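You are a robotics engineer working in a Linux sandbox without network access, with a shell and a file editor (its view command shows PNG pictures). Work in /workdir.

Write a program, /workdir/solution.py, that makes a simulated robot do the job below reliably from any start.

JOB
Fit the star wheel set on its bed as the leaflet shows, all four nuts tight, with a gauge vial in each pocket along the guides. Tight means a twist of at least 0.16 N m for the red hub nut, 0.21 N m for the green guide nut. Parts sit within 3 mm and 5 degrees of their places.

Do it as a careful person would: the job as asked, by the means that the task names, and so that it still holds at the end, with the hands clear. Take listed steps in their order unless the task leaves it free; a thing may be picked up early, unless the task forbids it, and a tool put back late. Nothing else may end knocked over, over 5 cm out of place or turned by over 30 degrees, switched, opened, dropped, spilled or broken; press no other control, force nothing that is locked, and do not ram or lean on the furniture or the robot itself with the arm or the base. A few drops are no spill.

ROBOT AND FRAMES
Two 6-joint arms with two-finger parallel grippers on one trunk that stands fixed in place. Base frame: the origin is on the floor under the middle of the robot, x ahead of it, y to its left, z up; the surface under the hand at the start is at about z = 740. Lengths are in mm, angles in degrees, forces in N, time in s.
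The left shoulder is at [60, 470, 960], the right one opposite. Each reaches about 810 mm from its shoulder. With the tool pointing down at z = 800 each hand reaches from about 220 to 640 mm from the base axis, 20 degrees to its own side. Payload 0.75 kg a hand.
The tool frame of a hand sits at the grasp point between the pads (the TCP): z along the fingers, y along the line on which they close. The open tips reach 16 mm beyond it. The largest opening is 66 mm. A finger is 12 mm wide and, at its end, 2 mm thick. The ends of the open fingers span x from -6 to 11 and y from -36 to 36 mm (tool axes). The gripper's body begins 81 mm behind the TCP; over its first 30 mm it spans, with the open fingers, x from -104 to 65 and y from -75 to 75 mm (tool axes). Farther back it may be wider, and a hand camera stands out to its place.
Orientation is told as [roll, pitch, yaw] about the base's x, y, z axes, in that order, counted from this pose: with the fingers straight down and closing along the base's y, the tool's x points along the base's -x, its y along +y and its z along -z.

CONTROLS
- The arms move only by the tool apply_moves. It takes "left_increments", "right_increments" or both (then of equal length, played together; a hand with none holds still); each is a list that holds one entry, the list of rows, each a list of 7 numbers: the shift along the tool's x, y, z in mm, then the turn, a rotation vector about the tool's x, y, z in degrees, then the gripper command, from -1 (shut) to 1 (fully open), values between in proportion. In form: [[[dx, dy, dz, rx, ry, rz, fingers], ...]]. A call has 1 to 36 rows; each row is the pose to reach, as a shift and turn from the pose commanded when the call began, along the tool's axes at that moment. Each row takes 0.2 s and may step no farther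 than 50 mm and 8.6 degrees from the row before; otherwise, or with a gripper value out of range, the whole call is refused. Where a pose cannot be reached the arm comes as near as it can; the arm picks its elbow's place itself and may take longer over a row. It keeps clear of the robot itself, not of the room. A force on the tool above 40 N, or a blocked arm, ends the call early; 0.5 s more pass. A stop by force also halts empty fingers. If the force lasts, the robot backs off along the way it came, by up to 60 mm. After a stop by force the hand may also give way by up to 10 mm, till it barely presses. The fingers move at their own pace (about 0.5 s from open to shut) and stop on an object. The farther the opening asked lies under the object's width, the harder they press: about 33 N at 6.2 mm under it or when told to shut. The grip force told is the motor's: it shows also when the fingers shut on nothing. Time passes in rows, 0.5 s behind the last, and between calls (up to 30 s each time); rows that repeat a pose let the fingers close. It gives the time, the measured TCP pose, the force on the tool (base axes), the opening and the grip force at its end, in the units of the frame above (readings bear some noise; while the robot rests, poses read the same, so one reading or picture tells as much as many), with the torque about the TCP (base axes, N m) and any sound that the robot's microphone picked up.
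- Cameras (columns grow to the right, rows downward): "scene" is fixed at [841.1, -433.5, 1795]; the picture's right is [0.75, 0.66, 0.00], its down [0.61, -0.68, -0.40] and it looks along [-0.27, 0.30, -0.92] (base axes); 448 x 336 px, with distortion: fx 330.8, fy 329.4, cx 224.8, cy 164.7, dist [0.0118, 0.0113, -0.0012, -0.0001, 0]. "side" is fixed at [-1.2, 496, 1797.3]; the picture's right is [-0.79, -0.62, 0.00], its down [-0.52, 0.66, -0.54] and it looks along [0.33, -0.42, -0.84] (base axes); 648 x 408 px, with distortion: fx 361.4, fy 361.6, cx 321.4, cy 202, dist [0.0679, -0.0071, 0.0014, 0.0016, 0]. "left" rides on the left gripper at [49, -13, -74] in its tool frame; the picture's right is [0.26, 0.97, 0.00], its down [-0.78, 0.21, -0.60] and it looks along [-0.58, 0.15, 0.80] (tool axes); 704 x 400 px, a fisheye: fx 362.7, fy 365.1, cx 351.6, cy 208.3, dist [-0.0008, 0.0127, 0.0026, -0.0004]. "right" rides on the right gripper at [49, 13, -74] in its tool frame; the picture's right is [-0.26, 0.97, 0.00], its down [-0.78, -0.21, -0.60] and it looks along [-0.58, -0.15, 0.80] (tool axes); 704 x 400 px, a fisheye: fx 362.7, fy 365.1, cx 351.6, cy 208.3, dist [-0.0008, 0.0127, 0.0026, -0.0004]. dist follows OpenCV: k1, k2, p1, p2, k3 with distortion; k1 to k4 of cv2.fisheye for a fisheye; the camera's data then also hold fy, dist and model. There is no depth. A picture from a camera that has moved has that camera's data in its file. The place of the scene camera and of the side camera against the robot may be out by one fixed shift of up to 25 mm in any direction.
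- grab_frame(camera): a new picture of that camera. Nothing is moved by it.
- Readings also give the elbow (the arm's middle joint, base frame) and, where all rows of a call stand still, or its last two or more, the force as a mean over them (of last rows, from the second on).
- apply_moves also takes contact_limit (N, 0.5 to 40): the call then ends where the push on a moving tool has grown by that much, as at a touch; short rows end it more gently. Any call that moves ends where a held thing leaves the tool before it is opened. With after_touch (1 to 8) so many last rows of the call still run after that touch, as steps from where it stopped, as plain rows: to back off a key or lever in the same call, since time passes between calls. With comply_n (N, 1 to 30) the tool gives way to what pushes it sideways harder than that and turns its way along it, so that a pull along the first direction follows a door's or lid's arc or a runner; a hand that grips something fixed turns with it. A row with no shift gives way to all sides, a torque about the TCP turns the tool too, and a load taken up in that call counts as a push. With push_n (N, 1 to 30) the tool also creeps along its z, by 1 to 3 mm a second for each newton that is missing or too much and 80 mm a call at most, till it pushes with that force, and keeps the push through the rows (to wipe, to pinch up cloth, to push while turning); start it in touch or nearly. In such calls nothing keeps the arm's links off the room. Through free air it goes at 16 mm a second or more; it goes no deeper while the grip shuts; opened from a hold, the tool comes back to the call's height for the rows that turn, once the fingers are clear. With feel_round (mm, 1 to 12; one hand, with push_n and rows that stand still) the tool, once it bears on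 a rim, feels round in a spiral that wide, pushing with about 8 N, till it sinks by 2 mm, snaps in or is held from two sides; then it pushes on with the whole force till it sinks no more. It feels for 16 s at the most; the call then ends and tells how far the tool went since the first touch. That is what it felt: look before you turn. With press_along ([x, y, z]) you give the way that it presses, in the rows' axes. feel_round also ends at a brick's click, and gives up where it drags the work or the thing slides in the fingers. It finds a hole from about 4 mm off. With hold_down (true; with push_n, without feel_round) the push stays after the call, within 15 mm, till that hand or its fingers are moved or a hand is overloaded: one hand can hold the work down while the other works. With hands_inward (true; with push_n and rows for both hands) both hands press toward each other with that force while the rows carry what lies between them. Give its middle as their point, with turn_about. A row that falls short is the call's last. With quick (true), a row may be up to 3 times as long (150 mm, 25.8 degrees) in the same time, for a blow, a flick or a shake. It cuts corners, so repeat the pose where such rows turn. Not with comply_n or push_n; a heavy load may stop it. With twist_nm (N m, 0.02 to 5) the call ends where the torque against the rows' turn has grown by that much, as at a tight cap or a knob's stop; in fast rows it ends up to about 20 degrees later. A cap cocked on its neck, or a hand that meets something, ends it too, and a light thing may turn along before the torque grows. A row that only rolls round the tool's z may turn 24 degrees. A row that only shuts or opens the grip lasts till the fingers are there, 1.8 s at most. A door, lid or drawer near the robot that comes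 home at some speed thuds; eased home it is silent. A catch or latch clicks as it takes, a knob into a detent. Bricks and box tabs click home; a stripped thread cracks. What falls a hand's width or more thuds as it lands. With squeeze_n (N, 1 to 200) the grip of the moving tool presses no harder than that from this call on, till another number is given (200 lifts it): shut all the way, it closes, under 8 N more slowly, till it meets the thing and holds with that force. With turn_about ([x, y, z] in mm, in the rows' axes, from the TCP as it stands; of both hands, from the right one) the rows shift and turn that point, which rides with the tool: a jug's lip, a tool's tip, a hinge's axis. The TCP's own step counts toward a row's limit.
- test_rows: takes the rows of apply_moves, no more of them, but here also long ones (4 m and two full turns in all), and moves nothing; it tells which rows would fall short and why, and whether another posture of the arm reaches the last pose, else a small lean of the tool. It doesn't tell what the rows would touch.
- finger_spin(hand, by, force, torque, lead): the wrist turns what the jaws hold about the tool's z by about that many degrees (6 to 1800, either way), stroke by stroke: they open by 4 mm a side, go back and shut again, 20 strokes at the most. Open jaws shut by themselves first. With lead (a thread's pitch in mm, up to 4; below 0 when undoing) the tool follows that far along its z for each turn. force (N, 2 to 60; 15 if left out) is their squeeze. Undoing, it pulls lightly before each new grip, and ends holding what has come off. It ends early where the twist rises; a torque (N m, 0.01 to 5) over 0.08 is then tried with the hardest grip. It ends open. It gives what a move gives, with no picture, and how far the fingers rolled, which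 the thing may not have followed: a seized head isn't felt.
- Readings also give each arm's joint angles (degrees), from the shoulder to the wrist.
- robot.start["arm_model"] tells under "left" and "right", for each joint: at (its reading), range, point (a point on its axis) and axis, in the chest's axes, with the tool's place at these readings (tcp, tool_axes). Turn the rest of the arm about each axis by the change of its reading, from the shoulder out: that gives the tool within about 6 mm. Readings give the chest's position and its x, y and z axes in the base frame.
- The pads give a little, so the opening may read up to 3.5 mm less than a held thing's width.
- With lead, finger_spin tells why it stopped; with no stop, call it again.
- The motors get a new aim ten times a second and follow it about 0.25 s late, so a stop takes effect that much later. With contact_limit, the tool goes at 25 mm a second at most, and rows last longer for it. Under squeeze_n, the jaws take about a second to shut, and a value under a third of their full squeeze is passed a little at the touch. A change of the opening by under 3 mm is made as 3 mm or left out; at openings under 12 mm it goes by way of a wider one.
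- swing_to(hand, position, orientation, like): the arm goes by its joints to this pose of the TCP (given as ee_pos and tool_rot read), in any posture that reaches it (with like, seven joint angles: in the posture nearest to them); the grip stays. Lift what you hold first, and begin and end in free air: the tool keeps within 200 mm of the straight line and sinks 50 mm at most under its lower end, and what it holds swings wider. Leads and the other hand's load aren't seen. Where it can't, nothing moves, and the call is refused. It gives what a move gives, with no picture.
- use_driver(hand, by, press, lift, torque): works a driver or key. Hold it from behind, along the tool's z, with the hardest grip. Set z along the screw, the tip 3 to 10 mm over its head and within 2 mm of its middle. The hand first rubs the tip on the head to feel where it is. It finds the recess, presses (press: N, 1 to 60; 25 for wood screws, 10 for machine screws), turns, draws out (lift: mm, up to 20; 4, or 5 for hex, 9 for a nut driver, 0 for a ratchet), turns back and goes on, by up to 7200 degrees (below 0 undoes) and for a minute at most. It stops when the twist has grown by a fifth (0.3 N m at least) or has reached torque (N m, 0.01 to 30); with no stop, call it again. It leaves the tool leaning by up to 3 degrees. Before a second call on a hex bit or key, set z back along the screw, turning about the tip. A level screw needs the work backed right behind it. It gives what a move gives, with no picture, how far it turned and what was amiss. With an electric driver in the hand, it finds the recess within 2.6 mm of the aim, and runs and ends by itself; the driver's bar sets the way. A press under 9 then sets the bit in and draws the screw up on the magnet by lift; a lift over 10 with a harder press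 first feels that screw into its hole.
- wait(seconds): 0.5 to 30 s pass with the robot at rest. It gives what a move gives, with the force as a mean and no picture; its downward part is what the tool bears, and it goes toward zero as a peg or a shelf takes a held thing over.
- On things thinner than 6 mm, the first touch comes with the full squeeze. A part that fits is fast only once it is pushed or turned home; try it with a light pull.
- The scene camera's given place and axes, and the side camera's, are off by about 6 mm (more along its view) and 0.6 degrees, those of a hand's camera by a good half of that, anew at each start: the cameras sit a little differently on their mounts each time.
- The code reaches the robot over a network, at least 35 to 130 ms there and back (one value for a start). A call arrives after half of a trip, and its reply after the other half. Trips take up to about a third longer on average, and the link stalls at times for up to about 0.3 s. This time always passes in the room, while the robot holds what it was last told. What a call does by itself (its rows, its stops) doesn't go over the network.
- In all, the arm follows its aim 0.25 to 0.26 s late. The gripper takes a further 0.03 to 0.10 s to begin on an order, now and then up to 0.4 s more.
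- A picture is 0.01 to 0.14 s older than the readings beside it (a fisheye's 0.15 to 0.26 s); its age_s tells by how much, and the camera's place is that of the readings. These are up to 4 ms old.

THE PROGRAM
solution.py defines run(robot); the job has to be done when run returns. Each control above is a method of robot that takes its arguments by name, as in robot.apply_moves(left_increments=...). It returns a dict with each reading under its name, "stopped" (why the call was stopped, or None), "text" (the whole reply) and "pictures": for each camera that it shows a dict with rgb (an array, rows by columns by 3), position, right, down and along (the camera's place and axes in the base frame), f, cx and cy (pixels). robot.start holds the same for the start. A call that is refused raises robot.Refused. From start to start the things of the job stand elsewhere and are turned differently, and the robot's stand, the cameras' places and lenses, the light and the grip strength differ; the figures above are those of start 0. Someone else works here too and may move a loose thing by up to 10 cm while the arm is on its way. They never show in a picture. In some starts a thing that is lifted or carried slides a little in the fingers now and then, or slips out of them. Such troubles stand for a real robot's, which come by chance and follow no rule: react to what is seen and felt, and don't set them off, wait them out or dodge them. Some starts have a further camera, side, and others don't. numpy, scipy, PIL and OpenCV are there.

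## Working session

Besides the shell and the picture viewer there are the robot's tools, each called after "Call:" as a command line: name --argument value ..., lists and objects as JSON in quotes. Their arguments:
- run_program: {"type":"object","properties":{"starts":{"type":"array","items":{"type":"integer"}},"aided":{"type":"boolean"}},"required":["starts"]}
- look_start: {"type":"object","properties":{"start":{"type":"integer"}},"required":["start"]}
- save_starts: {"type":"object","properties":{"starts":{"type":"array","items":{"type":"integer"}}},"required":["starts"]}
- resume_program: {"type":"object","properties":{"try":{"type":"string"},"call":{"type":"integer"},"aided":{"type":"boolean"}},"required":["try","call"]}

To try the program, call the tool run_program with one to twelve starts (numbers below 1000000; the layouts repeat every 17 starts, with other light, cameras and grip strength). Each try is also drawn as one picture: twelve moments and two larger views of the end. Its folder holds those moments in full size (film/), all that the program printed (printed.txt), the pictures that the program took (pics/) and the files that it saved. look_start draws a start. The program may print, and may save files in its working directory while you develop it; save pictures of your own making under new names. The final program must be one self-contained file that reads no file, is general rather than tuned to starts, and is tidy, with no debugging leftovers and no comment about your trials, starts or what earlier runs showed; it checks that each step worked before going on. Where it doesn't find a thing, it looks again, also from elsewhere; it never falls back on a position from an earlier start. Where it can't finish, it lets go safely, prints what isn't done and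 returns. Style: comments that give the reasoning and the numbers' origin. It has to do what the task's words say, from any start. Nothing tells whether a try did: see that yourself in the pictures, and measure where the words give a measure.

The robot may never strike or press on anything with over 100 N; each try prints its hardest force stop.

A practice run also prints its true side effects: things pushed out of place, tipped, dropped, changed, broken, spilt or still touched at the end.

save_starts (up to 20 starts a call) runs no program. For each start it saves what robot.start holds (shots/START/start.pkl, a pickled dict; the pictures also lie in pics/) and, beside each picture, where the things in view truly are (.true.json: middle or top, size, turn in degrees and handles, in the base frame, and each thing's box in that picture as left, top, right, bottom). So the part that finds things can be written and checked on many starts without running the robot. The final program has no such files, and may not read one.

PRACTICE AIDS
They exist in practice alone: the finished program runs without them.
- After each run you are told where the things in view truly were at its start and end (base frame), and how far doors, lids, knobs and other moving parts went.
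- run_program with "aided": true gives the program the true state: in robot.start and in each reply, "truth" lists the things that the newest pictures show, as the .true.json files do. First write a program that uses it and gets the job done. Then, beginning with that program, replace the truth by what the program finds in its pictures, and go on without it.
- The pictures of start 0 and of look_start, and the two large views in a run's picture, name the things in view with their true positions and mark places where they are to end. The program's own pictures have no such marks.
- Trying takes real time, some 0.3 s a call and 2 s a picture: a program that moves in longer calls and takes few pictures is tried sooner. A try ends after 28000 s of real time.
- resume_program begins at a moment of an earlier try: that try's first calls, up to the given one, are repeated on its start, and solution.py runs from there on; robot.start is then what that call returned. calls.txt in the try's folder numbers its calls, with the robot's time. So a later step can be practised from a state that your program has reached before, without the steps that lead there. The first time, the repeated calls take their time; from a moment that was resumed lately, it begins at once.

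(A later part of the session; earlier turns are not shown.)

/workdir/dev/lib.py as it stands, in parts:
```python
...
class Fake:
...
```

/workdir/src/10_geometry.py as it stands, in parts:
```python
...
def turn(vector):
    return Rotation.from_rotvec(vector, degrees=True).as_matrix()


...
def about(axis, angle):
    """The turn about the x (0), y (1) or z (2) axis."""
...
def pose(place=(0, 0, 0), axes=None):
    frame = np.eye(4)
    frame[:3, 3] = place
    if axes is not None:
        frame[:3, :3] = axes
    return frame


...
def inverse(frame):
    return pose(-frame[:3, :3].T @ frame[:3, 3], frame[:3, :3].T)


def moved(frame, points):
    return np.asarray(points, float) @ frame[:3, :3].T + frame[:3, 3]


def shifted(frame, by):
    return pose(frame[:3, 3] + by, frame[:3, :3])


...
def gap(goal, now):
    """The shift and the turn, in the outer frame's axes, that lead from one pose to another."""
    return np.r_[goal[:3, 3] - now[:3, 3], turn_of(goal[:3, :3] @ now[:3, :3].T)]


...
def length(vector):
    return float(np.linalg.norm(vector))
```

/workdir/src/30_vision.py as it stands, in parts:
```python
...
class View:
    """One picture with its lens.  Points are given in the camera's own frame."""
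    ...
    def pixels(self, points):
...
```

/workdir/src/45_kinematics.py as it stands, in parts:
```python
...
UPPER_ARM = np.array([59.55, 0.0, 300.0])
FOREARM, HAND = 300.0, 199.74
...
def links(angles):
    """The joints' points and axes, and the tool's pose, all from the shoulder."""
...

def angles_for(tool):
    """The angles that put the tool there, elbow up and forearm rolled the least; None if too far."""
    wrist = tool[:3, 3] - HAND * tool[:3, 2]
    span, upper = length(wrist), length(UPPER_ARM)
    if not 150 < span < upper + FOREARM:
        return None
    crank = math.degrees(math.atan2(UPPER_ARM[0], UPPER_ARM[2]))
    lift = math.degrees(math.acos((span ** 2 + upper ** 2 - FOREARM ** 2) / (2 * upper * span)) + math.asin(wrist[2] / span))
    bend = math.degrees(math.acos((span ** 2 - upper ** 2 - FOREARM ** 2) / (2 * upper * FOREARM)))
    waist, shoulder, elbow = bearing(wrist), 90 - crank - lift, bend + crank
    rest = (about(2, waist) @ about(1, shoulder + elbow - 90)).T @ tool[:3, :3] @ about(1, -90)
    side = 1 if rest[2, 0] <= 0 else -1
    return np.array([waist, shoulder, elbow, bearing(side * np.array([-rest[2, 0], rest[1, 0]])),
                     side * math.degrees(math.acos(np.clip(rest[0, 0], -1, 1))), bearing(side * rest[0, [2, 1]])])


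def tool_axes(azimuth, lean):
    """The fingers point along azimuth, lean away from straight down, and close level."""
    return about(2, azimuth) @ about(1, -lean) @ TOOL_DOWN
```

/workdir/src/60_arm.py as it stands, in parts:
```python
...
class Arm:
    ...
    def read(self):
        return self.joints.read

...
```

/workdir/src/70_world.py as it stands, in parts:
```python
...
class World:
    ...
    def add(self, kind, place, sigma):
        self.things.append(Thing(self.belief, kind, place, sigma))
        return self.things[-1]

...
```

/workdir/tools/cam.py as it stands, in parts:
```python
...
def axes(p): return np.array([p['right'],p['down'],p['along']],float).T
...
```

```bash
cd /workdir && cat dev/h.py dev/x0.py dev/lib.py tools/build.py tools/v.py
```

```text
# ======== development harness ========
import sys,pickle,io,base64,time,traceback,zlib
np.set_printoptions(precision=2,suppress=True,linewidth=220)
OUT=open('out.txt','w',buffering=1)
def say(*a): print(*a,file=OUT)
class Proxy:
    def __init__(s,r,n=0): s.r=r; s.n=n; s.start=r.start; s.Refused=r.Refused; s.last=r.start; s.truth=r.start.get('truth'); s.t=r.start.get('t',0)
    def __getattr__(s,k):
        f=getattr(s.r,k)
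        def g(**kw):
            s.n+=1; r=f(**kw); s.last=r; s.truth=r.get('truth',s.truth); s.t=r.get('t',s.t)
            for key in r:
                if 'sound' in key or 'hear' in key: say('  SOUND',s.n,key,r[key])
            if r.get('stopped'): say('  STOP',s.n,r['stopped'])
            return r
        return g
NAMES={'star wheel':'wheel','curved guide':'guide','gauge vial':'vial','red hub nut':'red nut','green guide nut':'green nut','post spacer':'spacer','shaft collar':'collar'}
def tp(t):
    W=upright(*t['centre'][:2],t['foot_top_z'][0],t['yaw'])
    return W@upright(0,0,0,90)@pose((-42.2,0,0)) if t['name']=='curved guide' else W@upright(0,0,0,30) if 'nut' in t['name'] else W
def truths(robot):
    T=robot.truth or []
    return [t for t in (T['things'] if isinstance(T,dict) else T) if t['name'] in NAMES]
def tnear(W,thing):
    T=[t for t in truths(W.robot) if NAMES[t['name']]==thing.kind.name]
    if not T: return None
    t=min(T,key=lambda t:length(tp(t)[:3,3]-thing.pose()[:3,3])); return (t['centre'],t['foot_top_z'],t['yaw'],t['tilt'])
def snap(W,arm,view,tag,sc=1.5):
    im=cv2.resize(view.rgb[...,::-1],None,fx=sc,fy=sc,interpolation=cv2.INTER_CUBIC).copy(); back=inverse(arm.camera.pose())
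    th=[(t.shape,back@t.pose()) for t in W.things]
    for k,(s,f) in enumerate(th):
        p,_=sighted(view,s,f,[t for j,t in enumerate(th) if j!=k and length(t[1][:3,3]-f[:3,3])<200],400)
        if len(p):
            for u,v in view.pixels(moved(f,p))[::2]: cv2.circle(im,(int(((u+.5)*sc-.5)*16),int(((v+.5)*sc-.5)*16)),10,(255,0,255),-1,cv2.LINE_AA,4)
    cv2.imwrite(f's{W.robot.n:04d}_{tag}.jpg',im[::-1,::-1],[cv2.IMWRITE_JPEG_QUALITY,88])
def _named():
    d={'kind:'+k:v for k,v in KINDS.items()}; d.update({'shape:'+k:v.shape for k,v in KINDS.items()}); return d
def checkpoint(W,name,extra=None):
    W.arms[0].rest(); ids={id(v):k for k,v in _named().items()}; ids[id(W.robot)]='robot'
    class P(pickle.Pickler):
        def persistent_id(s,o): return 'class:'+o.__name__ if isinstance(o,type) and globals().get(o.__name__) is o and o.__module__==World.__module__ else ids.get(id(o))
        def reducer_override(s,o):
            if type(o).__module__==World.__module__ and not isinstance(o,type):
                return (tuple.__new__,(type(o),tuple(o))) if isinstance(o,tuple) else (object.__new__,(type(o),),o.__dict__)
            return NotImplemented
    b=io.BytesIO(); P(b).dump((W,extra)); open(f'ck_{name}_{W.robot.n}.txt','w').write(f"\nCK=({W.robot.n},'{base64.b64encode(zlib.compress(b.getvalue())).decode()}')\n"); say('checkpoint',name,W.robot.n)
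def restore(robot):
    P=Proxy(robot,CK[0]); d=_named(); d['robot']=P
    class U(pickle.Unpickler):
        def persistent_load(s,k): return globals()[k[6:]] if k.startswith('class:') else d[k]
    return U(io.BytesIO(zlib.decompress(base64.b64decode(CK[1])))).load()
def guarded(f):
    def run(robot):
        try: f(robot)
        except Exception: say(traceback.format_exc()); print(traceback.format_exc()[-400:])
    return run

def az(arm,p): return bearing(np.asarray(p)-arm.shoulder[:3,3])
def tool_for(point,target,azimuth,lean):
    return pose(target,tool_axes(azimuth,lean))@pose(-np.asarray(point,float))
def line(arm,goal,step=15):
    now=arm.tool.pose(); d=gap(goal,now); n=1+int(max(length(d[:3])/step,length(d[3:])/4))
    return [arm.reading_for(pose(now[:3,3]+d[:3]*k/n,turn(d[3:]*k/n)@now[:3,:3])) for k in range(1,n+1)]
def st(arm,m=''): say(f'{m:10s} n={arm.robot.n} t={arm.robot.t:.0f} q',arm.read,'lag',arm.command-arm.read,'tcp',arm.tool.pose()[:3,3],'f',arm.force,'tq',arm.torque,'w',arm.opening)
def see(W,arm,things,tag,least=.5):
    v=arm.look(); o=[]
    for t in things:
        f,sl=W.match(arm,v,t)
        if f is None: o.append(f'{t.kind.name}:none'); continue
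        d=gap(inverse(inverse(arm.camera.pose())@t.pose())@f.pose,pose()); ok=f.share>least and f.state@f.state<22
        o.append(f'{t.kind.name}:{ok} {f.share:.2f} n{f.seen} chi{f.state@f.state:.1f} {d}')
        if ok: W.belief.adopt(sl,f)
    say('  see',W.robot.n,tag,' | '.join(o)); snap(W,arm,v,tag); return v
def begin(robot,hub=614.5,sides=(0,1)):
    W=World(Proxy(robot)); W.bed=W.add(KINDS['bed'],upright(hub,30,750,0),(1,1,.3,.05,.05,.3))
    for t in truths(W.robot): W.add(KINDS[NAMES[t['name']]],tp(t),(1.5,1.5,.3,.1,.1,2))
    for arm in W.arms: say('fingers',W.find_fingers(arm,View(robot.start['pictures'][arm.side])))
    for arm in W.arms: arm.swing(arm.reading_for(tool_for((0,0,0),(330,440*arm.sign,980),0,10)))
    for k in sides:
        arm=W.arms[k]; c=W.bed.pose()[:3,3]
        for da,lean,d in ((0,35,170),(-25,40,150),(25,30,150),(0,45,120)):
            arm.swing(arm.reading_for(tool_for((10,0,d),c+(-20,0,20),az(arm,c)+da,lean))); see(W,arm,[W.bed],'bed')
        say(arm.joints.offsets)
        arm.swing(arm.reading_for(tool_for((0,0,0),(330,440*arm.sign,980),0,10)))
    return W
def near(W,name,p): return min((t for t in W.things if t.kind.name==name),key=lambda t:length(t.pose()[:2,3]-p[:2]))
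def go(arm,goal,**k):
    r=arm.follow(line(arm,goal),**k); arm.rest(); return r
def trim(arm,goalf,point,tol=.35,tries=4,ztol=1.):
    for k in range(tries):
        g=goalf(); e=moved(g,point)-moved(arm.tool.pose(),point)
        if length(e[:2])<tol and abs(e[2])<ztol: break
        arm.follow([arm.solve(g,point,arm.read,(.1,.5,.7,1,.15))],trim=True); arm.rest()
    g=goalf(); say('  trim',k,moved(arm.tool.pose(),point)-moved(g,point),gap(arm.tool.pose(),g)[3:])
PAD=np.array([3.3,0,10])
def pick(W,arm,t,spot,azim,lean,width,pad=PAD,wide=16,**k):
    g=lambda dz=0,back=0: tool_for(pad+back*Z,moved(t.pose(),spot)+(0,0,dz),azim(),lean)
    arm.swing(arm.reading_for(g(40,50))); see(W,arm,[t],'pre')
    arm.set_grip(min(66,width+wide)); go(arm,g(10,25)); see(W,arm,[t],'pre2')
    go(arm,g()); trim(arm,g,pad); st(arm,'at'); arm.set_grip(0,**k); arm.rest(); st(arm,'shut')
    t.put(arm.tool,t.pose(),(1.5,1,1.5,1,2,3)); arm.held=t
    go(arm,shifted(arm.tool.pose(),(0,0,40))); see(W,arm,[t],'held'); say('  hold',inverse(arm.tool.pose())@moved(t.pose(),spot).tolist().__add__([1]),'tilt',tilt_of(t.pose()),tnear(W,t))
def carry_goal(arm,t,place): return place@inverse(t.local)
import glob,pickle,sys,time,json,os
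for f in sorted(glob.glob('/workdir/src/[0-9]*.py')): exec(compile(open(f).read(),f,'exec'))
np.set_printoptions(precision=2,suppress=True,linewidth=200)
def draw(view,things,sc=2,col=(0,255,255),im=None,most=3000,blockers=None):
    "things: list of (shape, pose in camera)"
    if im is None:
        im=cv2.resize(view.rgb[...,::-1],None,fx=sc,fy=sc,interpolation=cv2.INTER_CUBIC).copy()
        m=cv2.resize(view.blind.astype(np.uint8),None,fx=sc,fy=sc,interpolation=cv2.INTER_NEAREST)>0; im[m,2]=np.maximum(im[m,2],70)
    for k,(s,f) in enumerate(things):
        p,_=sighted(view,s,f,[t for j,t in enumerate(things) if j!=k] if blockers is None else blockers,most)
        if len(p):
            for u,v in view.pixels(moved(f,p)): cv2.circle(im,(int(((u+.5)*sc-.5)*16),int(((v+.5)*sc-.5)*16)),10,col,-1,cv2.LINE_AA,4)
    return im
def sheet(ims,cols,name='view/a.png',flip=True,labels=None):
    ims=[(i[::-1,::-1] if flip else i).copy() for i in ims]
    for k,i in enumerate(ims): cv2.putText(i,str(labels[k] if labels else k),(5,20),0,0.6,(0,255,0),2)
    h=max(i.shape[0] for i in ims); w=max(i.shape[1] for i in ims)
    ims=[cv2.copyMakeBorder(i,0,h-i.shape[0],0,w-i.shape[1],0) for i in ims]
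    while len(ims)%cols: ims.append(ims[0]*0)
    cv2.imwrite(name,np.vstack([np.hstack(ims[i:i+cols]) for i in range(0,len(ims),cols)]))
NAMES={'star wheel':'wheel','curved guide':'guide','gauge vial':'vial','red hub nut':'red nut','green guide nut':'green nut','post spacer':'spacer','shaft collar':'collar'}
def tp(t):
    W=upright(*t['centre'][:2],t['foot_top_z'][0],t['yaw'])
    return W@upright(0,0,0,90)@pose((-42.2,0,0)) if t['name']=='curved guide' else W@upright(0,0,0,30) if 'nut' in t['name'] else W
class Fake:
    def __init__(s,n): s.start=pickle.load(open(f'/workdir/shots/{n}/start.pkl','rb'))
def feed(arm,e):
    q7=np.insert(np.round(e['q'],1)*arm.signs,2,0); s=arm.side
    arm.take({s+'_width':e['w'],s+'_wrist_force':[0,0,0],s+'_torque':[0,0,0],s+'_joint angles':q7,s+'_ee_pos':e['p'],s+'_tool_rot':Rotation.from_matrix(e['R']@TOOL_DOWN).as_euler('xyz',degrees=True)})
    v=View(e['pic']); v.blind=finger_mask(v,inverse(arm.camera.local),arm.opening); return v
import sys,glob
# build.py [dev files...]: src/*.py followed by the given files -> solution.py
open('/workdir/solution.py','w').write(''.join(open(f).read() for f in sorted(glob.glob('/workdir/src/[0-9]*.py'))+sys.argv[1:]))
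import sys,cv2,numpy as np
# usage: v.py out scale cols files...  (hand pictures are turned upright)
out,sc,cols=sys.argv[1],float(sys.argv[2]),int(sys.argv[3])
ims=[]
for f in sys.argv[4:]:
    crop=None
    if '@' in f: f,c=f.split('@'); crop=[int(x) for x in c.split(',')]
    im=cv2.imread(f)
    if im.shape[:2]==(400,704): im=im[::-1,::-1]
    if crop: im=im[crop[1]:crop[3],crop[0]:crop[2]]
    im=cv2.resize(im,None,fx=sc,fy=sc,interpolation=cv2.INTER_CUBIC).copy()
    cv2.putText(im,f.split('/')[-1],(5,15),0,0.5,(0,255,255),1)
    ims.append(im)
h=max(i.shape[0] for i in ims); w=max(i.shape[1] for i in ims)
ims=[cv2.copyMakeBorder(i,0,h-i.shape[0],0,w-i.shape[1],0) for i in ims]
while len(ims)%cols: ims.append(ims[0]*0)
cv2.imwrite(out,np.vstack([np.hstack(ims[i:i+cols]) for i in range(0,len(ims),cols)]))
```

View /workdir/start0/pics/000_side.png

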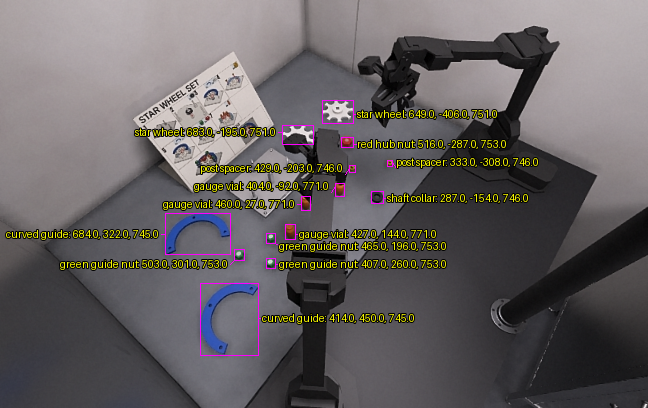

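View /workdir/start0/pics/000_scene.png

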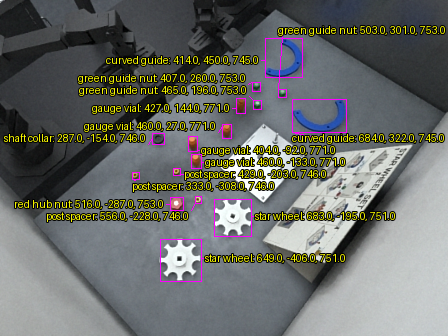

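```bash
cd /workdir && cat dev/x1.py dev/x2.py dev/x3.py dev/x4.py dev/x5.py dev/x6.py dev/x7.py; python - <<'E'
import json,glob
for n in range(17):
    T=[]
    seen={}
    for f in glob.glob(f'shots/{n}/pics/*.true.json')+glob.glob(f'shots/{n}/*.true.json'):
        J=json.load(open(f))
        for t in (J['things'] if isinstance(J,dict) else J):
            seen[(t['name'],tuple(t.get('centre',[])))]=t
    s=''
    for (k,c),t in sorted(seen.items()):
        s+=f" {k.split()[-1] if 'nut' not in k else k[0]+'nut'}({c[0]:.0f},{c[1]:.0f}{','+str(round(t['yaw'])) if 'guide'==k.split()[-1] else ''})" if c else ''
    print(n,s)
E
```

```text
@guarded
def run(robot):
    W=begin(robot); L,R=W.arms; checkpoint(W,'cal')
    # stiffness: press the shut fingertips on the table
    p=np.array([560,440,740.]); a=az(L,p)
    L.swing(L.reading_for(tool_for((8.3,0,15.3),p+(0,0,80),a,20))); L.set_grip(0)
    L.follow(line(L,tool_for((8.3,0,15.3),p+(0,0,6),a,20))); L.rest(); st(L,'hover')
    for z in (3,1,-1,-3,-6,-10,-15,-20,-25,-30,-20,-10,0,10,20):
        L.follow([L.reading_for(tool_for((8.3,0,15.3),p+(0,0,z),a,20))] if z>=1 or 1 else []); L.rest(); st(L,f'z{z}'); say('     tip',moved(L.tool.pose(),(8.3,0,15.3)))
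    L.follow(line(L,tool_for((8.3,0,15.3),p+(0,0,100),a,20)))
    # camera box: lean 80 (wrist bent back)
    p=np.array([640,480,740.]); a=az(L,p)
    L.swing(L.reading_for(tool_for((0,0,0),p+(0,0,100),a,80))); st(L,'lean80')
    for z in (80,70,62,58,55,52,49,46,43,40,37,34,31,28):
        g=tool_for((0,0,0),p+(0,0,z),a,80); L.follow([L.reading_for(g)]); L.rest(); st(L,f'z{z}'); say('     err',gap(L.tool.pose(),g))
        if L.tool.pose()[2,3]-g[2,3]>7: break
    for c in ('scene','side','left'): W.robot.grab_frame(camera=c)
    L.follow(line(L,tool_for((0,0,0),p+(0,0,100),a,80))); st(L,'up')
@guarded
def run(robot):
    W,_=restore(robot); L,R=W.arms; t=near(W,'green nut',(465,196)); a0=az(L,t.pose()[:3,3])
    pick(W,L,t,(0,0,17),lambda:a0+wrap(yaw_of(t.pose())-a0,60),28,26)
    post=lambda z:moved(W.bed.pose(),POSTS[1]+(0,0,z)); a=az(L,post(0))-30
    yaw=a+wrap(yaw_of(t.pose())-bearing(L.tool.pose()[:3,2]))
    g=lambda z,da=0:carry_goal(L,t,upright(*post(z),yaw+60+da))
    go(L,shifted(L.tool.pose(),(0,0,80))); L.swing(L.reading_for(g(110))); see(W,L,[W.bed,t],'over')
    go(L,g(66)); see(W,L,[W.bed,t],'over2'); foot=t.local[:3,3]
    trim(L,lambda:g(63),foot); see(W,L,[W.bed,t],'over3'); trim(L,lambda:g(62),foot)
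    checkpoint(W,'nutover',(W.things.index(t),yaw))
    rel=lambda:(moved(inverse(W.bed.pose()),t.pose()[:3,3])-POSTS[1],tilt_of(t.pose()),yaw_of(t.pose()))
    for z in (60,58,56,54,52,50):
        L.follow([L.reading_for(g(z))]); L.rest(); st(L,f'z{z}'); say('     nut',*rel())
    see(W,L,[W.bed,t],'down'); say(tnear(W,t),*rel())
    for da in range(-10,-61,-10):
        L.follow([L.reading_for(g(52,da+5)),L.reading_for(g(52,da))]); L.rest(); st(L,f'da{da}'); say('     nut',*rel())
    see(W,L,[W.bed,t],'turned'); say(tnear(W,t),*rel())
    L.set_grip(45); t.put(None,t.pose(),(1,1,2,2,2,5)); see(W,L,[W.bed,t],'open'); say(tnear(W,t),*rel())
    go(L,L.tool.pose()@pose((0,0,-40))); see(W,L,[W.bed,t],'back'); say(tnear(W,t),*rel())
    checkpoint(W,'nuton',(W.things.index(t),yaw))
@guarded
def run(robot):
    W,(i,_)=restore(robot); L,R=W.arms; t=W.things[i]; t0=time.time()
    a0=az(L,t.pose()[:3,3]); a=a0+30+wrap(yaw_of(t.pose())+30-a0-30,60); say('a',a-a0)
    rel=lambda:(moved(inverse(W.bed.pose()),t.pose()[:3,3])-POSTS[1],'yaw %.1f'%yaw_of(t.pose()))
    g=lambda az_:tool_for(PAD,moved(t.pose(),(0,0,17)),az_,35)
    L.follow(line(L,g(a)@pose((0,0,-35)))); go(L,g(a))
    for k in range(26):
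        for _ in range(2):
            fw=[L.reading_for(g(x)) for x in np.linspace(a,a-60,11)]
            c=list(L._commands([fw[0]]+fw[1:]+fw[-2::-1]))
            L.play([c[0],c[0]]+c[1:11]+[c[10]],[38,0]+[0]*11,squeeze_n=12)
            st(L,f'k{k}')
            L.play([c[10]]+c[11:],[38]*11)
        t.doubt((.1,.1,.7,.1,.1,8)); v=L.look(); ok=W.observe(L,v,W.bed),W.observe(L,v,t); say('   ',ok,*rel(),tnear(W,t),'%.0f'%(time.time()-t0))
        if k%6==0: snap(W,L,v,'k')
        if k in (17,): checkpoint(W,'nutlow',(i,a))
    checkpoint(W,'nutend',(i,a))
@guarded
def run(robot):
    W,(i,a)=restore(robot); L,R=W.arms; t=W.things[i]; L.take(robot.start)
    g=lambda az_:tool_for(PAD,moved(t.pose(),(0,0,17)),az_,35)
    for sq,step in ((12,10),(16,6),(20,6),(25,6),(200,6),(200,6)):
        L.follow(line(L,g(a)@pose((0,0,-25)))); go(L,g(a))
        L.set_grip(0,squeeze_n=sq); say('squeeze',sq,W.robot.last['left_gripper_force'],L.opening)
        path=[L.reading_for(g(x)) for x in np.arange(a-step,a-61,-step)]
        for x,c in zip(np.arange(a-step,a-61,-step),list(L._commands(path))):
            if L.play([c]): break
            say('  %.0f'%(x-a),'az %.1f'%(bearing(L.tool.pose()[:3,1])-90-a),'tq',L.torque,'f',L.force,'w',L.opening,W.robot.last['left_gripper_force'],'z %.1f'%L.tool.pose()[2,3],'lag',(L.command-L.read),tnear(W,t)[2])
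        L.set_grip(42); say(tnear(W,t)); go(L,L.tool.pose()@pose((0,0,-25)))
        t.doubt((.1,.1,.7,.1,.1,12)); see(W,L,[W.bed,t],'k'); say(tnear(W,t),yaw_of(t.pose())); a+=wrap(tnear(W,t)[2]-a,60)
        a0=az(L,t.pose()[:3,3]); a=a0+30+wrap(a-a0-30,60)
@guarded
def run(robot):
    W,(i,yaw)=restore(robot); L,R=W.arms; t=W.things[i]
    post=lambda z:moved(W.bed.pose(),POSTS[1]+(0,0,z)); a=az(L,post(0))
    rel=lambda:about(2,-a)@(moved(inverse(W.bed.pose()),t.pose()[:3,3])-POSTS[1])
    for off in ((0,1),(0,1.6),(0,2.2),(0,3),(0,-2),(1.2,0),(2,0),(3,0),(-1.2,0),(-2,0),(-3,0)):
        o=about(2,a)@np.array([*off,0]); g=lambda z:carry_goal(L,t,upright(*(post(z)+o),yaw+60))
        go(L,g(76)); log=[]
        for z in (68,65,63,61,59,57,55):
            L.follow([L.reading_for(g(z))]); log.append(np.round(rel(),1).tolist())
            if rel()[2]<56.5: break
        say(off,*log[1:],L.force); 
        go(L,shifted(L.tool.pose(),(0,0,10)))
        if off in((0,3),(3,0),(-3,0)): t.doubt((.5,.5,.5,1,1,1)); see(W,L,[W.bed,t],'chk'); say(tilt_of(t.pose()))
@guarded
def run(robot):
    W=World(Proxy(robot)); L,R=W.arms; D=[]
    R.swing(R.reading_for(tool_for((0,0,0),(330,-440,980),0,10)))
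    mid=(L.LAG_UP+L.LAG_DOWN)/2
    def log(tag): D.append((tag,L.command.copy(),L.read.copy(),L.force,L.torque,L.robot.t))
    for p,lean,da in (((612,118,880),28,0),((612,30,880),42,12)):
        q0=L.reading_for(tool_for((0,0,0),p,az(L,p)+da,lean))
        for j in range(6):
            e=np.eye(6)[j]; h=(L.LAG_UP-L.LAG_DOWN)[j]/2
            L.swing(q0-3); L.swing(q0); L.play([L.read+mid]); c=L.command.copy(); log('start')
            for sg in (1,-1):
                for k in range(10): c=c+sg*e*max(h*.4,.1); L.play([c]); log(f'ramp{j}')
            for k in range(6): c=c+e*1.5*(1 if k<3 else -1.6); L.play([c]); log(f'big{j}')
    pickle.dump(D,open('d.pkl','wb'))
def margin(W,L,z,sh,lean=None):
    from scipy.optimize import least_squares
    far=moved(W.bed.pose(),POSTS[0]+(0,0,z)); a=az(L,far); off=L.joints.offsets
    def T(x): return L.tool_at(np.array([x[0],sh,x[1],-off[3],x[2],-off[5]]))
    def res(x):
        t=T(x); d=about(2,-a)@(moved(t,(-1.7,0,15.3))-far); ln=math.degrees(math.acos(-t[2,2]))
        return [d[1],d[2],ln-lean if lean else x[2]+off[4]]
    x=least_squares(res,[a,35,5]).x
    return round(float((about(2,-a)@(moved(T(x),(-1.7,0,15.3))-far))[0]),1)
@guarded
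def run(robot):
    W=begin(robot,sides=(0,)); L,R=W.arms; c=W.bed.pose()[:3,3]; far=moved(W.bed.pose(),POSTS[0])
    for z,back,lean in ((130,110,45),(105,70,52),(95,30,58)):
        a=az(L,far); L.swing(L.reading_for(tool_for((0,0,15),far+(0,0,z)-back*heading(a),a,lean))); see(W,L,[W.bed],'far')
    print('RES',[margin(W,L,70,70.4,l) for l in (None,62,58,55)],margin(W,L,70,71.7),np.round(L.joints.offsets,1))
0  guide(414,450,-73) guide(684,322,-122) vial(404,-92) vial(427,144) vial(460,-133) vial(460,27) gnut(407,260) gnut(465,196) gnut(503,301) spacer(333,-308) spacer(429,-203) spacer(556,-228) rnut(516,-287) collar(287,-154) wheel(649,-406) wheel(683,-195)
1  guide(564,340,-103) guide(720,317,-89) vial(404,-380) vial(443,139) vial(459,-94) vial(528,-161) gnut(325,211) gnut(356,-52) gnut(372,361) spacer(396,-176) spacer(465,-166) spacer(531,-227) rnut(466,20) collar(330,-290) wheel(659,-345) wheel(684,-182)
2  guide(572,274,-92) guide(725,305,-89) vial(353,273) vial(387,-216) vial(516,-435) vial(520,-207) gnut(349,193) gnut(405,445) gnut(468,64) spacer(474,-159) spacer(514,-270) spacer(560,-148) rnut(382,88) collar(372,-394) wheel(672,-354) wheel(702,-208)
3  guide(490,297,-86) guide(667,314,-92) vial(365,157) vial(394,-10) vial(410,104) vial(445,-95) gnut(302,83) gnut(349,236) gnut(411,448) spacer(292,-312) spacer(322,-269) spacer(429,-412) rnut(389,-110) collar(350,-188) wheel(615,-187) wheel(674,-350)
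4  guide(519,360,-9) guide(713,311,-93) vial(392,-190) vial(478,-90) vial(506,-145) vial(611,198) gnut(333,293) gnut(334,94) gnut(542,227) spacer(392,-329) spacer(447,-41) spacer(455,-324) rnut(358,28) collar(458,223) wheel(584,-287) wheel(701,-238)
5  guide(515,285,-96) guide(672,301,-97) vial(285,214) vial(292,-322) vial(320,8) vial(444,-79) gnut(408,87) gnut(417,445) gnut(455,145) spacer(345,160) spacer(346,-307) spacer(395,-2) rnut(537,-160) collar(321,-123) wheel(510,-403) wheel(663,-204)
6  guide(586,295,-90) guide(708,270,-92) vial(373,113) vial(374,326) vial(449,-28) vial(537,-175) gnut(393,380) gnut(426,98) gnut(442,286) spacer(351,-86) spacer(516,-120) spacer(576,-230) rnut(502,-270) collar(370,-289) wheel(637,-389) wheel(693,-203)
7  guide(526,341,99) guide(723,291,-97) vial(426,-14) vial(451,43) vial(457,119) vial(553,-265) gnut(291,157) gnut(382,103) gnut(392,247) spacer(478,-348) spacer(498,-422) spacer(615,-116) rnut(521,-172) collar(338,1) wheel(649,-383) wheel(715,-194)
8  guide(514,280,-96) guide(682,293,-88) vial(350,146) vial(361,-173) vial(415,128) vial(563,-230) gnut(317,271) gnut(398,43) gnut(523,500) spacer(395,-309) spacer(416,-264) spacer(636,-309) rnut(340,-364) collar(487,-115) wheel(708,-193) wheel(718,-418)
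9  guide(568,315,-92) guide(714,288,-87) vial(318,255) vial(324,-206) vial(467,-3) vial(567,-164) gnut(330,159) gnut(399,98) gnut(423,199) spacer(361,-297) spacer(487,-265) spacer(512,-145) rnut(476,-206) collar(451,-139) wheel(633,-384) wheel(686,-202)
10  guide(582,288,-92) guide(713,285,-87) vial(341,-74) vial(386,63) vial(420,-44) vial(579,507) gnut(423,294) gnut(477,114) gnut(483,252) spacer(383,-209) spacer(496,-266) spacer(536,-169) rnut(415,-145) collar(484,-145) wheel(406,-378) wheel(650,-208)
11  guide(586,295,-90) guide(723,306,-90) vial(417,161) vial(485,153) vial(485,217) vial(553,-202) gnut(377,398) gnut(403,-49) gnut(490,376) spacer(280,-77) spacer(497,-26) spacer(576,-146) rnut(468,66) collar(420,-106) wheel(635,-395) wheel(701,-231)
12  guide(586,295,-90) guide(728,319,-90) vial(355,135) vial(388,257) vial(432,112) vial(467,207) gnut(327,307) gnut(424,317) gnut(426,43) spacer(476,-22) spacer(517,-260) spacer(520,-430) rnut(589,-448) collar(397,-308) wheel(697,-207) wheel(722,-396)
13  guide(570,327,-86) guide(710,277,-88) vial(379,113) vial(412,183) vial(423,341) vial(441,-139) gnut(339,242) gnut(486,190) gnut(535,512) spacer(400,9) spacer(408,-341) spacer(440,-52) rnut(517,-267) collar(461,31) wheel(617,-421) wheel(651,-189)
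14  guide(536,295,-90) guide(671,307,-95) vial(341,6) vial(372,255) vial(376,154) vial(429,174) gnut(288,295) gnut(350,349) gnut(439,65) spacer(415,-217) spacer(423,-99) spacer(545,-185) rnut(347,-231) collar(455,-159) wheel(534,-321) wheel(736,-281)
15  guide(558,291,92) guide(733,325,-89) vial(427,369) vial(486,-5) vial(490,-113) vial(503,-184) gnut(322,88) gnut(407,151) gnut(500,431) spacer(371,-226) spacer(506,-277) spacer(508,-234) rnut(358,-340) collar(323,-42) wheel(642,-176) wheel(722,-395)
16  guide(574,281,-90) guide(717,300,-97) vial(395,52) vial(470,-90) vial(474,51) vial(483,170) gnut(372,133) gnut(424,353) gnut(486,254) spacer(436,-402) spacer(492,-345) spacer(508,-222) rnut(488,-156) collar(339,-182) wheel(637,-354) wheel(676,-229)
```

```bash
cd /workdir && ls shots/1/pics shots/1 && python tools/v.py view/a.png 0.55 4 $(for n in 1 2 3 4 5 6 7 8 9 10 11 12 13 14 15 16 17 18 35 100; do ls shots/$n/pics/*left.png; done)
```

```text
shots/1:
pics
start.pkl

shots/1/pics:
000_left.json
000_left.png
000_left.true.json
000_right.json
000_right.png
000_right.true.json
000_scene.json
000_scene.png
000_scene.true.json
000_side.json
000_side.png
000_side.true.json
```

View /workdir/view/a.png

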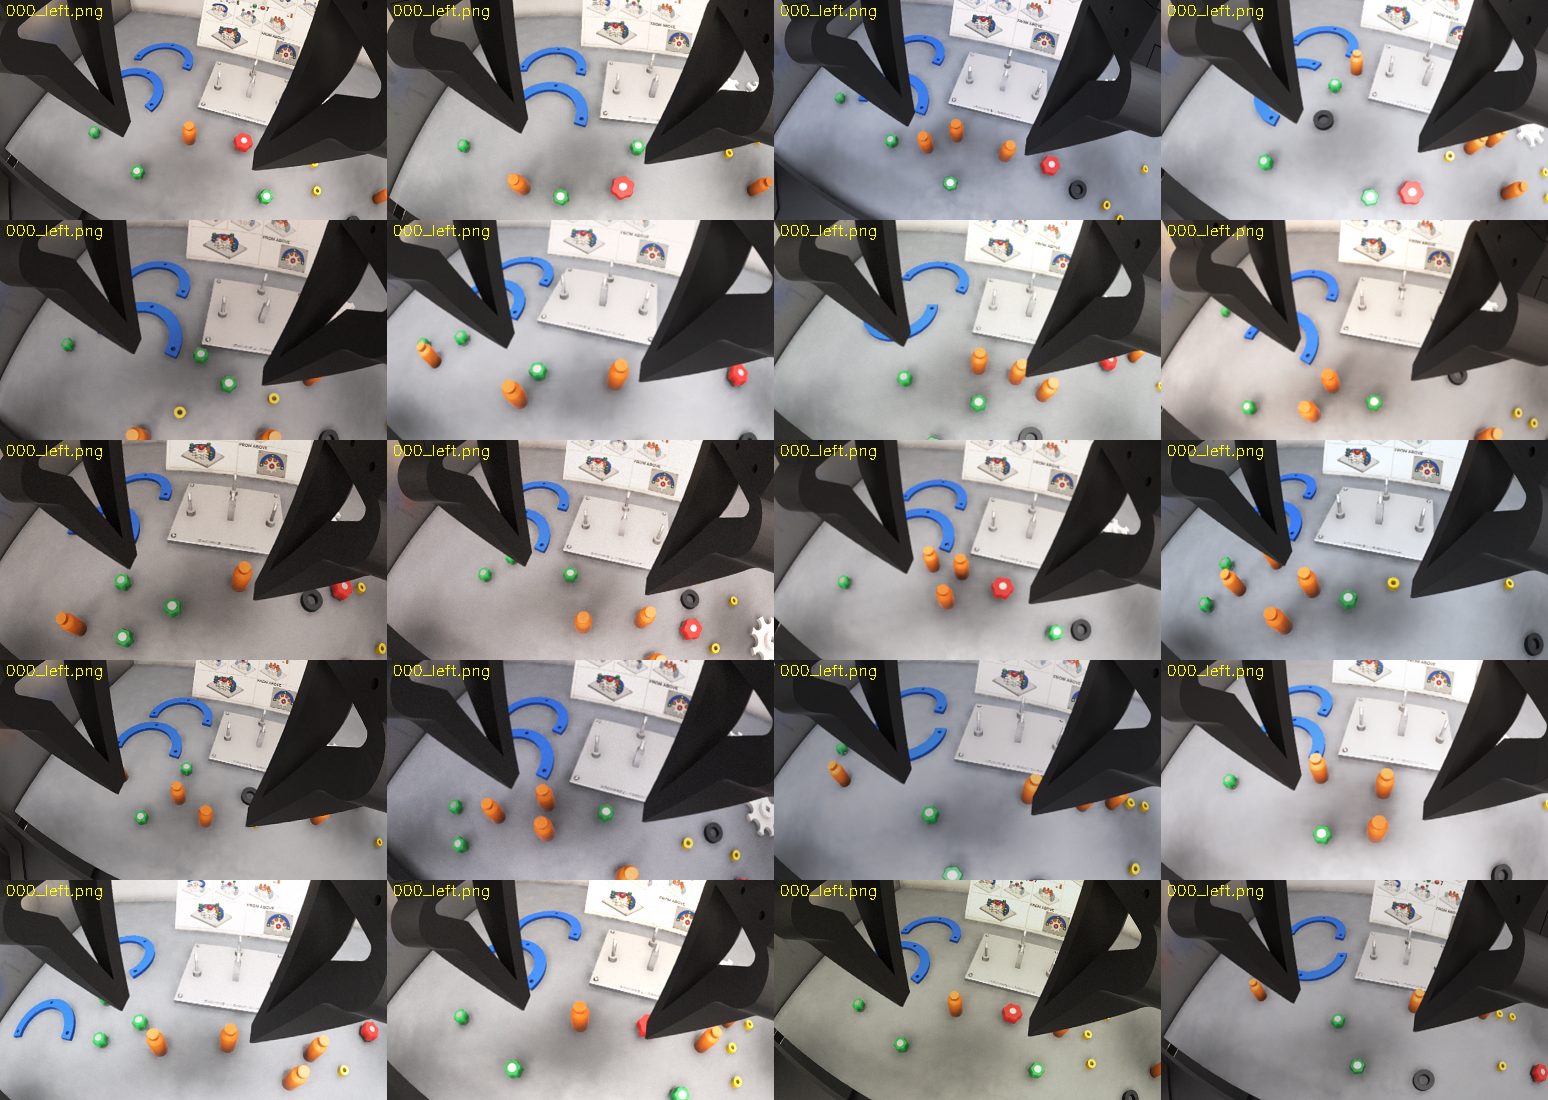

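```bash
cd /workdir && python - <<'E'
import json
for n in (0,3):
    J=json.load(open(f'shots/{n}/pics/000_scene.true.json'))
    T=J['things'] if isinstance(J,dict) else J
    print([ (k,v) for k,v in J.items() if k!='things'] if isinstance(J,dict) else '')
    s=set()
    for t in T:
        if t['name'] not in s: print(t); s.add(t['name'])
    break
exec(open('dev/lib.py').read())
for n,pts in ((0,None),(3,None)):
    st=Fake(n).start; v=View(st['pictures']['scene']); 
    im=cv2.resize(v.rgb[...,::-1],None,fx=2,fy=2,interpolation=cv2.INTER_CUBIC)
    for x in range(250,1001,50):
        for y in range(-600,701,50):
            u=v.pixels(moved(inverse(v.told),[x,y,740]))*2+.5
            cv2.circle(im,tuple(int(a) for a in u),2 if (x%250 or y%250) else 4,(0,0,255) if x!=750 else (0,255,0),-1)
    cv2.imwrite(f'view/g{n}.png',im)
cv2.imwrite('view/a.png',np.hstack([cv2.imread(f'view/g{n}.png') for n in (0,3)]))
E
```

```text
[('time_s', 0.0)]
{'name': 'shaft collar', 'centre': [287.0, -154.0, 746.0], 'size': [42.0, 40.0, 12.0], 'yaw': 94.0, 'tilt': 0, 'foot_top_z': [740.0, 752.0], 'box': [152, 133, 164, 144]}
{'name': 'star wheel', 'centre': [683.0, -195.0, 751.0], 'size': [127.0, 127.0, 22.0], 'yaw': -70.0, 'tilt': 0, 'foot_top_z': [740.0, 762.0], 'box': [214, 199, 251, 236]}
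{'name': 'curved guide', 'centre': [414.0, 450.0, 745.0], 'size': [199.0, 115.0, 10.0], 'yaw': -73.0, 'tilt': 0, 'foot_top_z': [740.0, 750.0], 'box': [265, 38, 302, 77]}
{'name': 'post spacer', 'centre': [333.0, -308.0, 746.0], 'size': [20.0, 19.0, 12.0], 'yaw': -112.0, 'tilt': 0, 'foot_top_z': [740.0, 752.0], 'box': [132, 172, 139, 179]}
{'name': 'gauge vial', 'centre': [427.0, 144.0, 771.0], 'size': [30.0, 30.0, 62.0], 'yaw': 156.0, 'tilt': 0, 'foot_top_z': [740.0, 802.0], 'box': [236, 98, 245, 113]}
{'name': 'red hub nut', 'centre': [516.0, -287.0, 753.0], 'size': [43.0, 37.0, 26.0], 'yaw': -178.0, 'tilt': 0, 'foot_top_z': [740.0, 766.0], 'box': [170, 197, 183, 210]}
{'name': 'green guide nut', 'centre': [465.0, 196.0, 753.0], 'size': [29.0, 25.0, 26.0], 'yaw': -85.0, 'tilt': 0, 'foot_top_z': [740.0, 766.0], 'box': [253, 100, 261, 109]}
```

View /workdir/view/a.png

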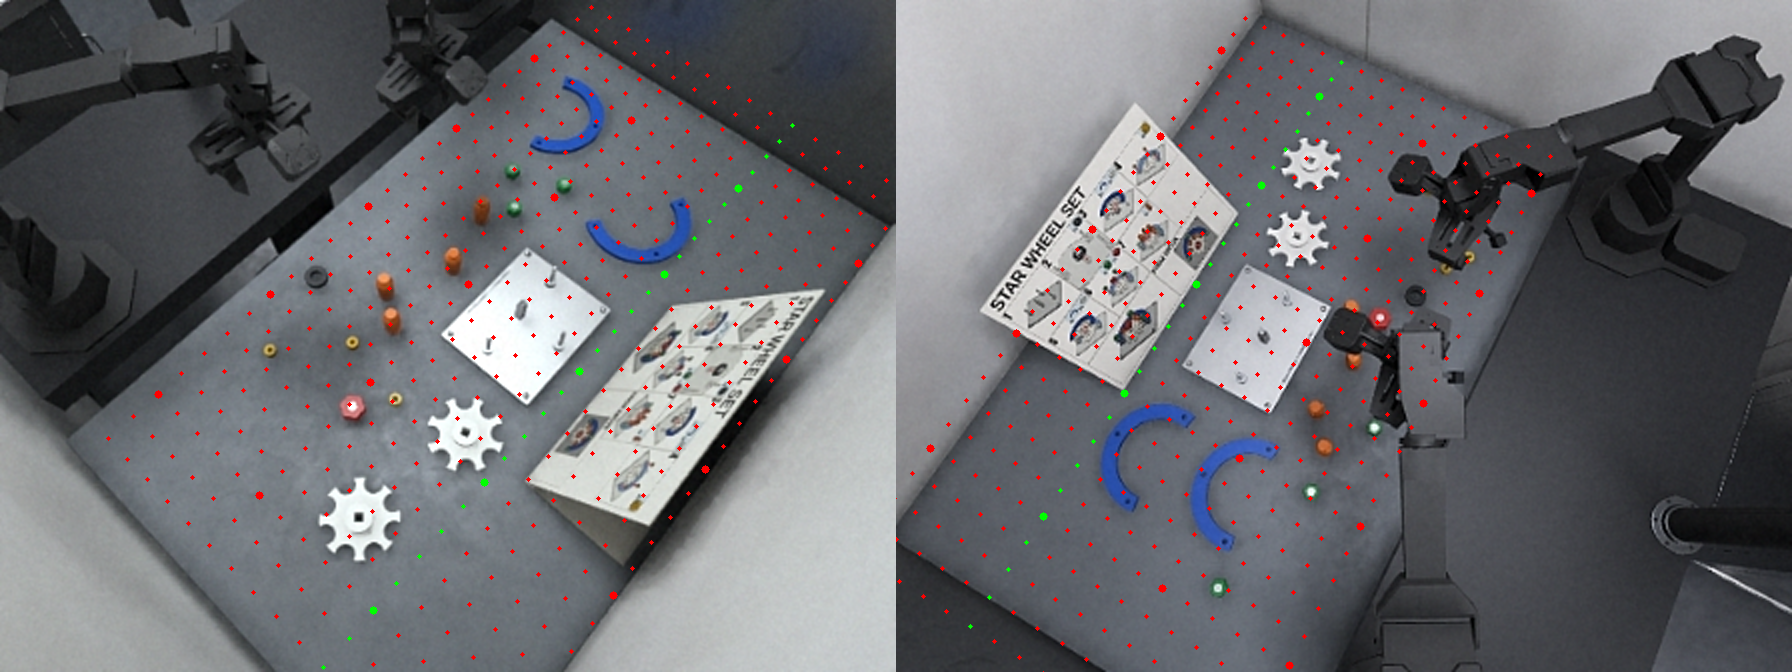

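```bash
cd /workdir && python - <<'E'
import re
p='src/45_kinematics.py'; s=open(p).read()
a=s.index('def angles_for'); b=s.index('def tool_axes')
s=s[:a]+'''def angles_for(tools, roll=0.0):
    """The angles that put the tool at each pose, elbow up; not numbers where it is too far.

    Of the wrist's two ways there, it is the one whose forearm is rolled nearer to roll.
    """
    wrist = tools[..., :3, 3] - HAND * tools[..., :3, 2]
    span, upper = np.linalg.norm(wrist, axis=-1), length(UPPER_ARM)
    span = np.where((span > 150) & (span < upper + FOREARM), span, np.nan)
    crank = math.atan2(UPPER_ARM[0], UPPER_ARM[2])
    lift = np.arccos((span ** 2 + upper ** 2 - FOREARM ** 2) / (2 * upper * span)) + np.arcsin(wrist[..., 2] / span)
    bend = np.arccos((span ** 2 - upper ** 2 - FOREARM ** 2) / (2 * upper * FOREARM))
    waist, dip = np.arctan2(wrist[..., 1], wrist[..., 0]), bend - lift
    ahead = np.stack([np.cos(waist) * np.cos(dip), np.sin(waist) * np.cos(dip), -np.sin(dip)], -1)
    aside = np.stack([-np.sin(waist), np.cos(waist), 0 * waist], -1)
    rest = np.stack([ahead, aside, np.cross(ahead, aside)], -2) @ tools[..., :3, :3] @ about(1, -90)
    side = np.where(rest[..., 1, 0] * np.sin(np.radians(roll)) >= rest[..., 2, 0] * np.cos(np.radians(roll)), 1, -1)
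    return np.degrees(np.stack([waist, np.pi / 2 - crank - lift, bend + crank,
                                np.arctan2(side * rest[..., 1, 0], -side * rest[..., 2, 0]),
                                side * np.arccos(np.clip(rest[..., 0, 0], -1, 1)),
                                np.arctan2(side * rest[..., 0, 1], side * rest[..., 0, 2])], -1))


'''+s[b:]
open(p,'w').write(s)
p='src/10_geometry.py'; s=open(p).read()
s=s.replace('''def shifted(frame, by):
    return pose(frame[:3, 3] + by, frame[:3, :3])
''','''def shifted(frames, by):
    """Poses moved along the outer frame's axes."""
    frames = np.array(frames)
    frames[..., :3, 3] += by
    return frames


def between(first, last, share):
    way = gap(last, first) * share
    return pose(first[:3, 3] + way[:3], turn(way[3:]) @ first[:3, :3])
''')
open(p,'w').write(s)
E
cat > dev/u3.py <<'E'
exec(open('/workdir/dev/lib.py').read())
rng=np.random.default_rng(0); Q=rng.uniform([-90,-40,15,-170,-100,-170],[90,70,140,170,120,170],(2000,6))
T=np.array([links(q)[2] for q in Q]); t=time.time(); A=angles_for(T,Q[:,3]+rng.uniform(-80,80,2000)); print(time.time()-t)
e=np.abs(A-Q).max(1); print(np.isnan(e).sum(),(e>1e-6).sum(),Q[e>1e-6][:3],A[e>1e-6][:3]); print(angles_for(T[0]),Q[0])
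E
python dev/u3.py
```

```text
0.0010848045349121094
0 104 [[ -72.94  -39.46   55.37  166.85  -41.77  112.44]
 [  81.02  -36.64   23.26 -160.54   46.51  -95.12]
 [  17.88  -36.89   57.48 -169.92    6.16   36.72]] [[ 107.06  -26.68   55.37  171.26   85.65  -76.78]
 [ -98.98    2.27   23.26 -155.23  -35.23   77.9 ]
 [-162.12  -31.34   57.48  178.35   40.67 -132.01]]
[ 24.65 -10.32  20.12  15.62 -78.92 -39.66] [  24.65  -10.32   20.12 -164.38   78.92  140.34]
```

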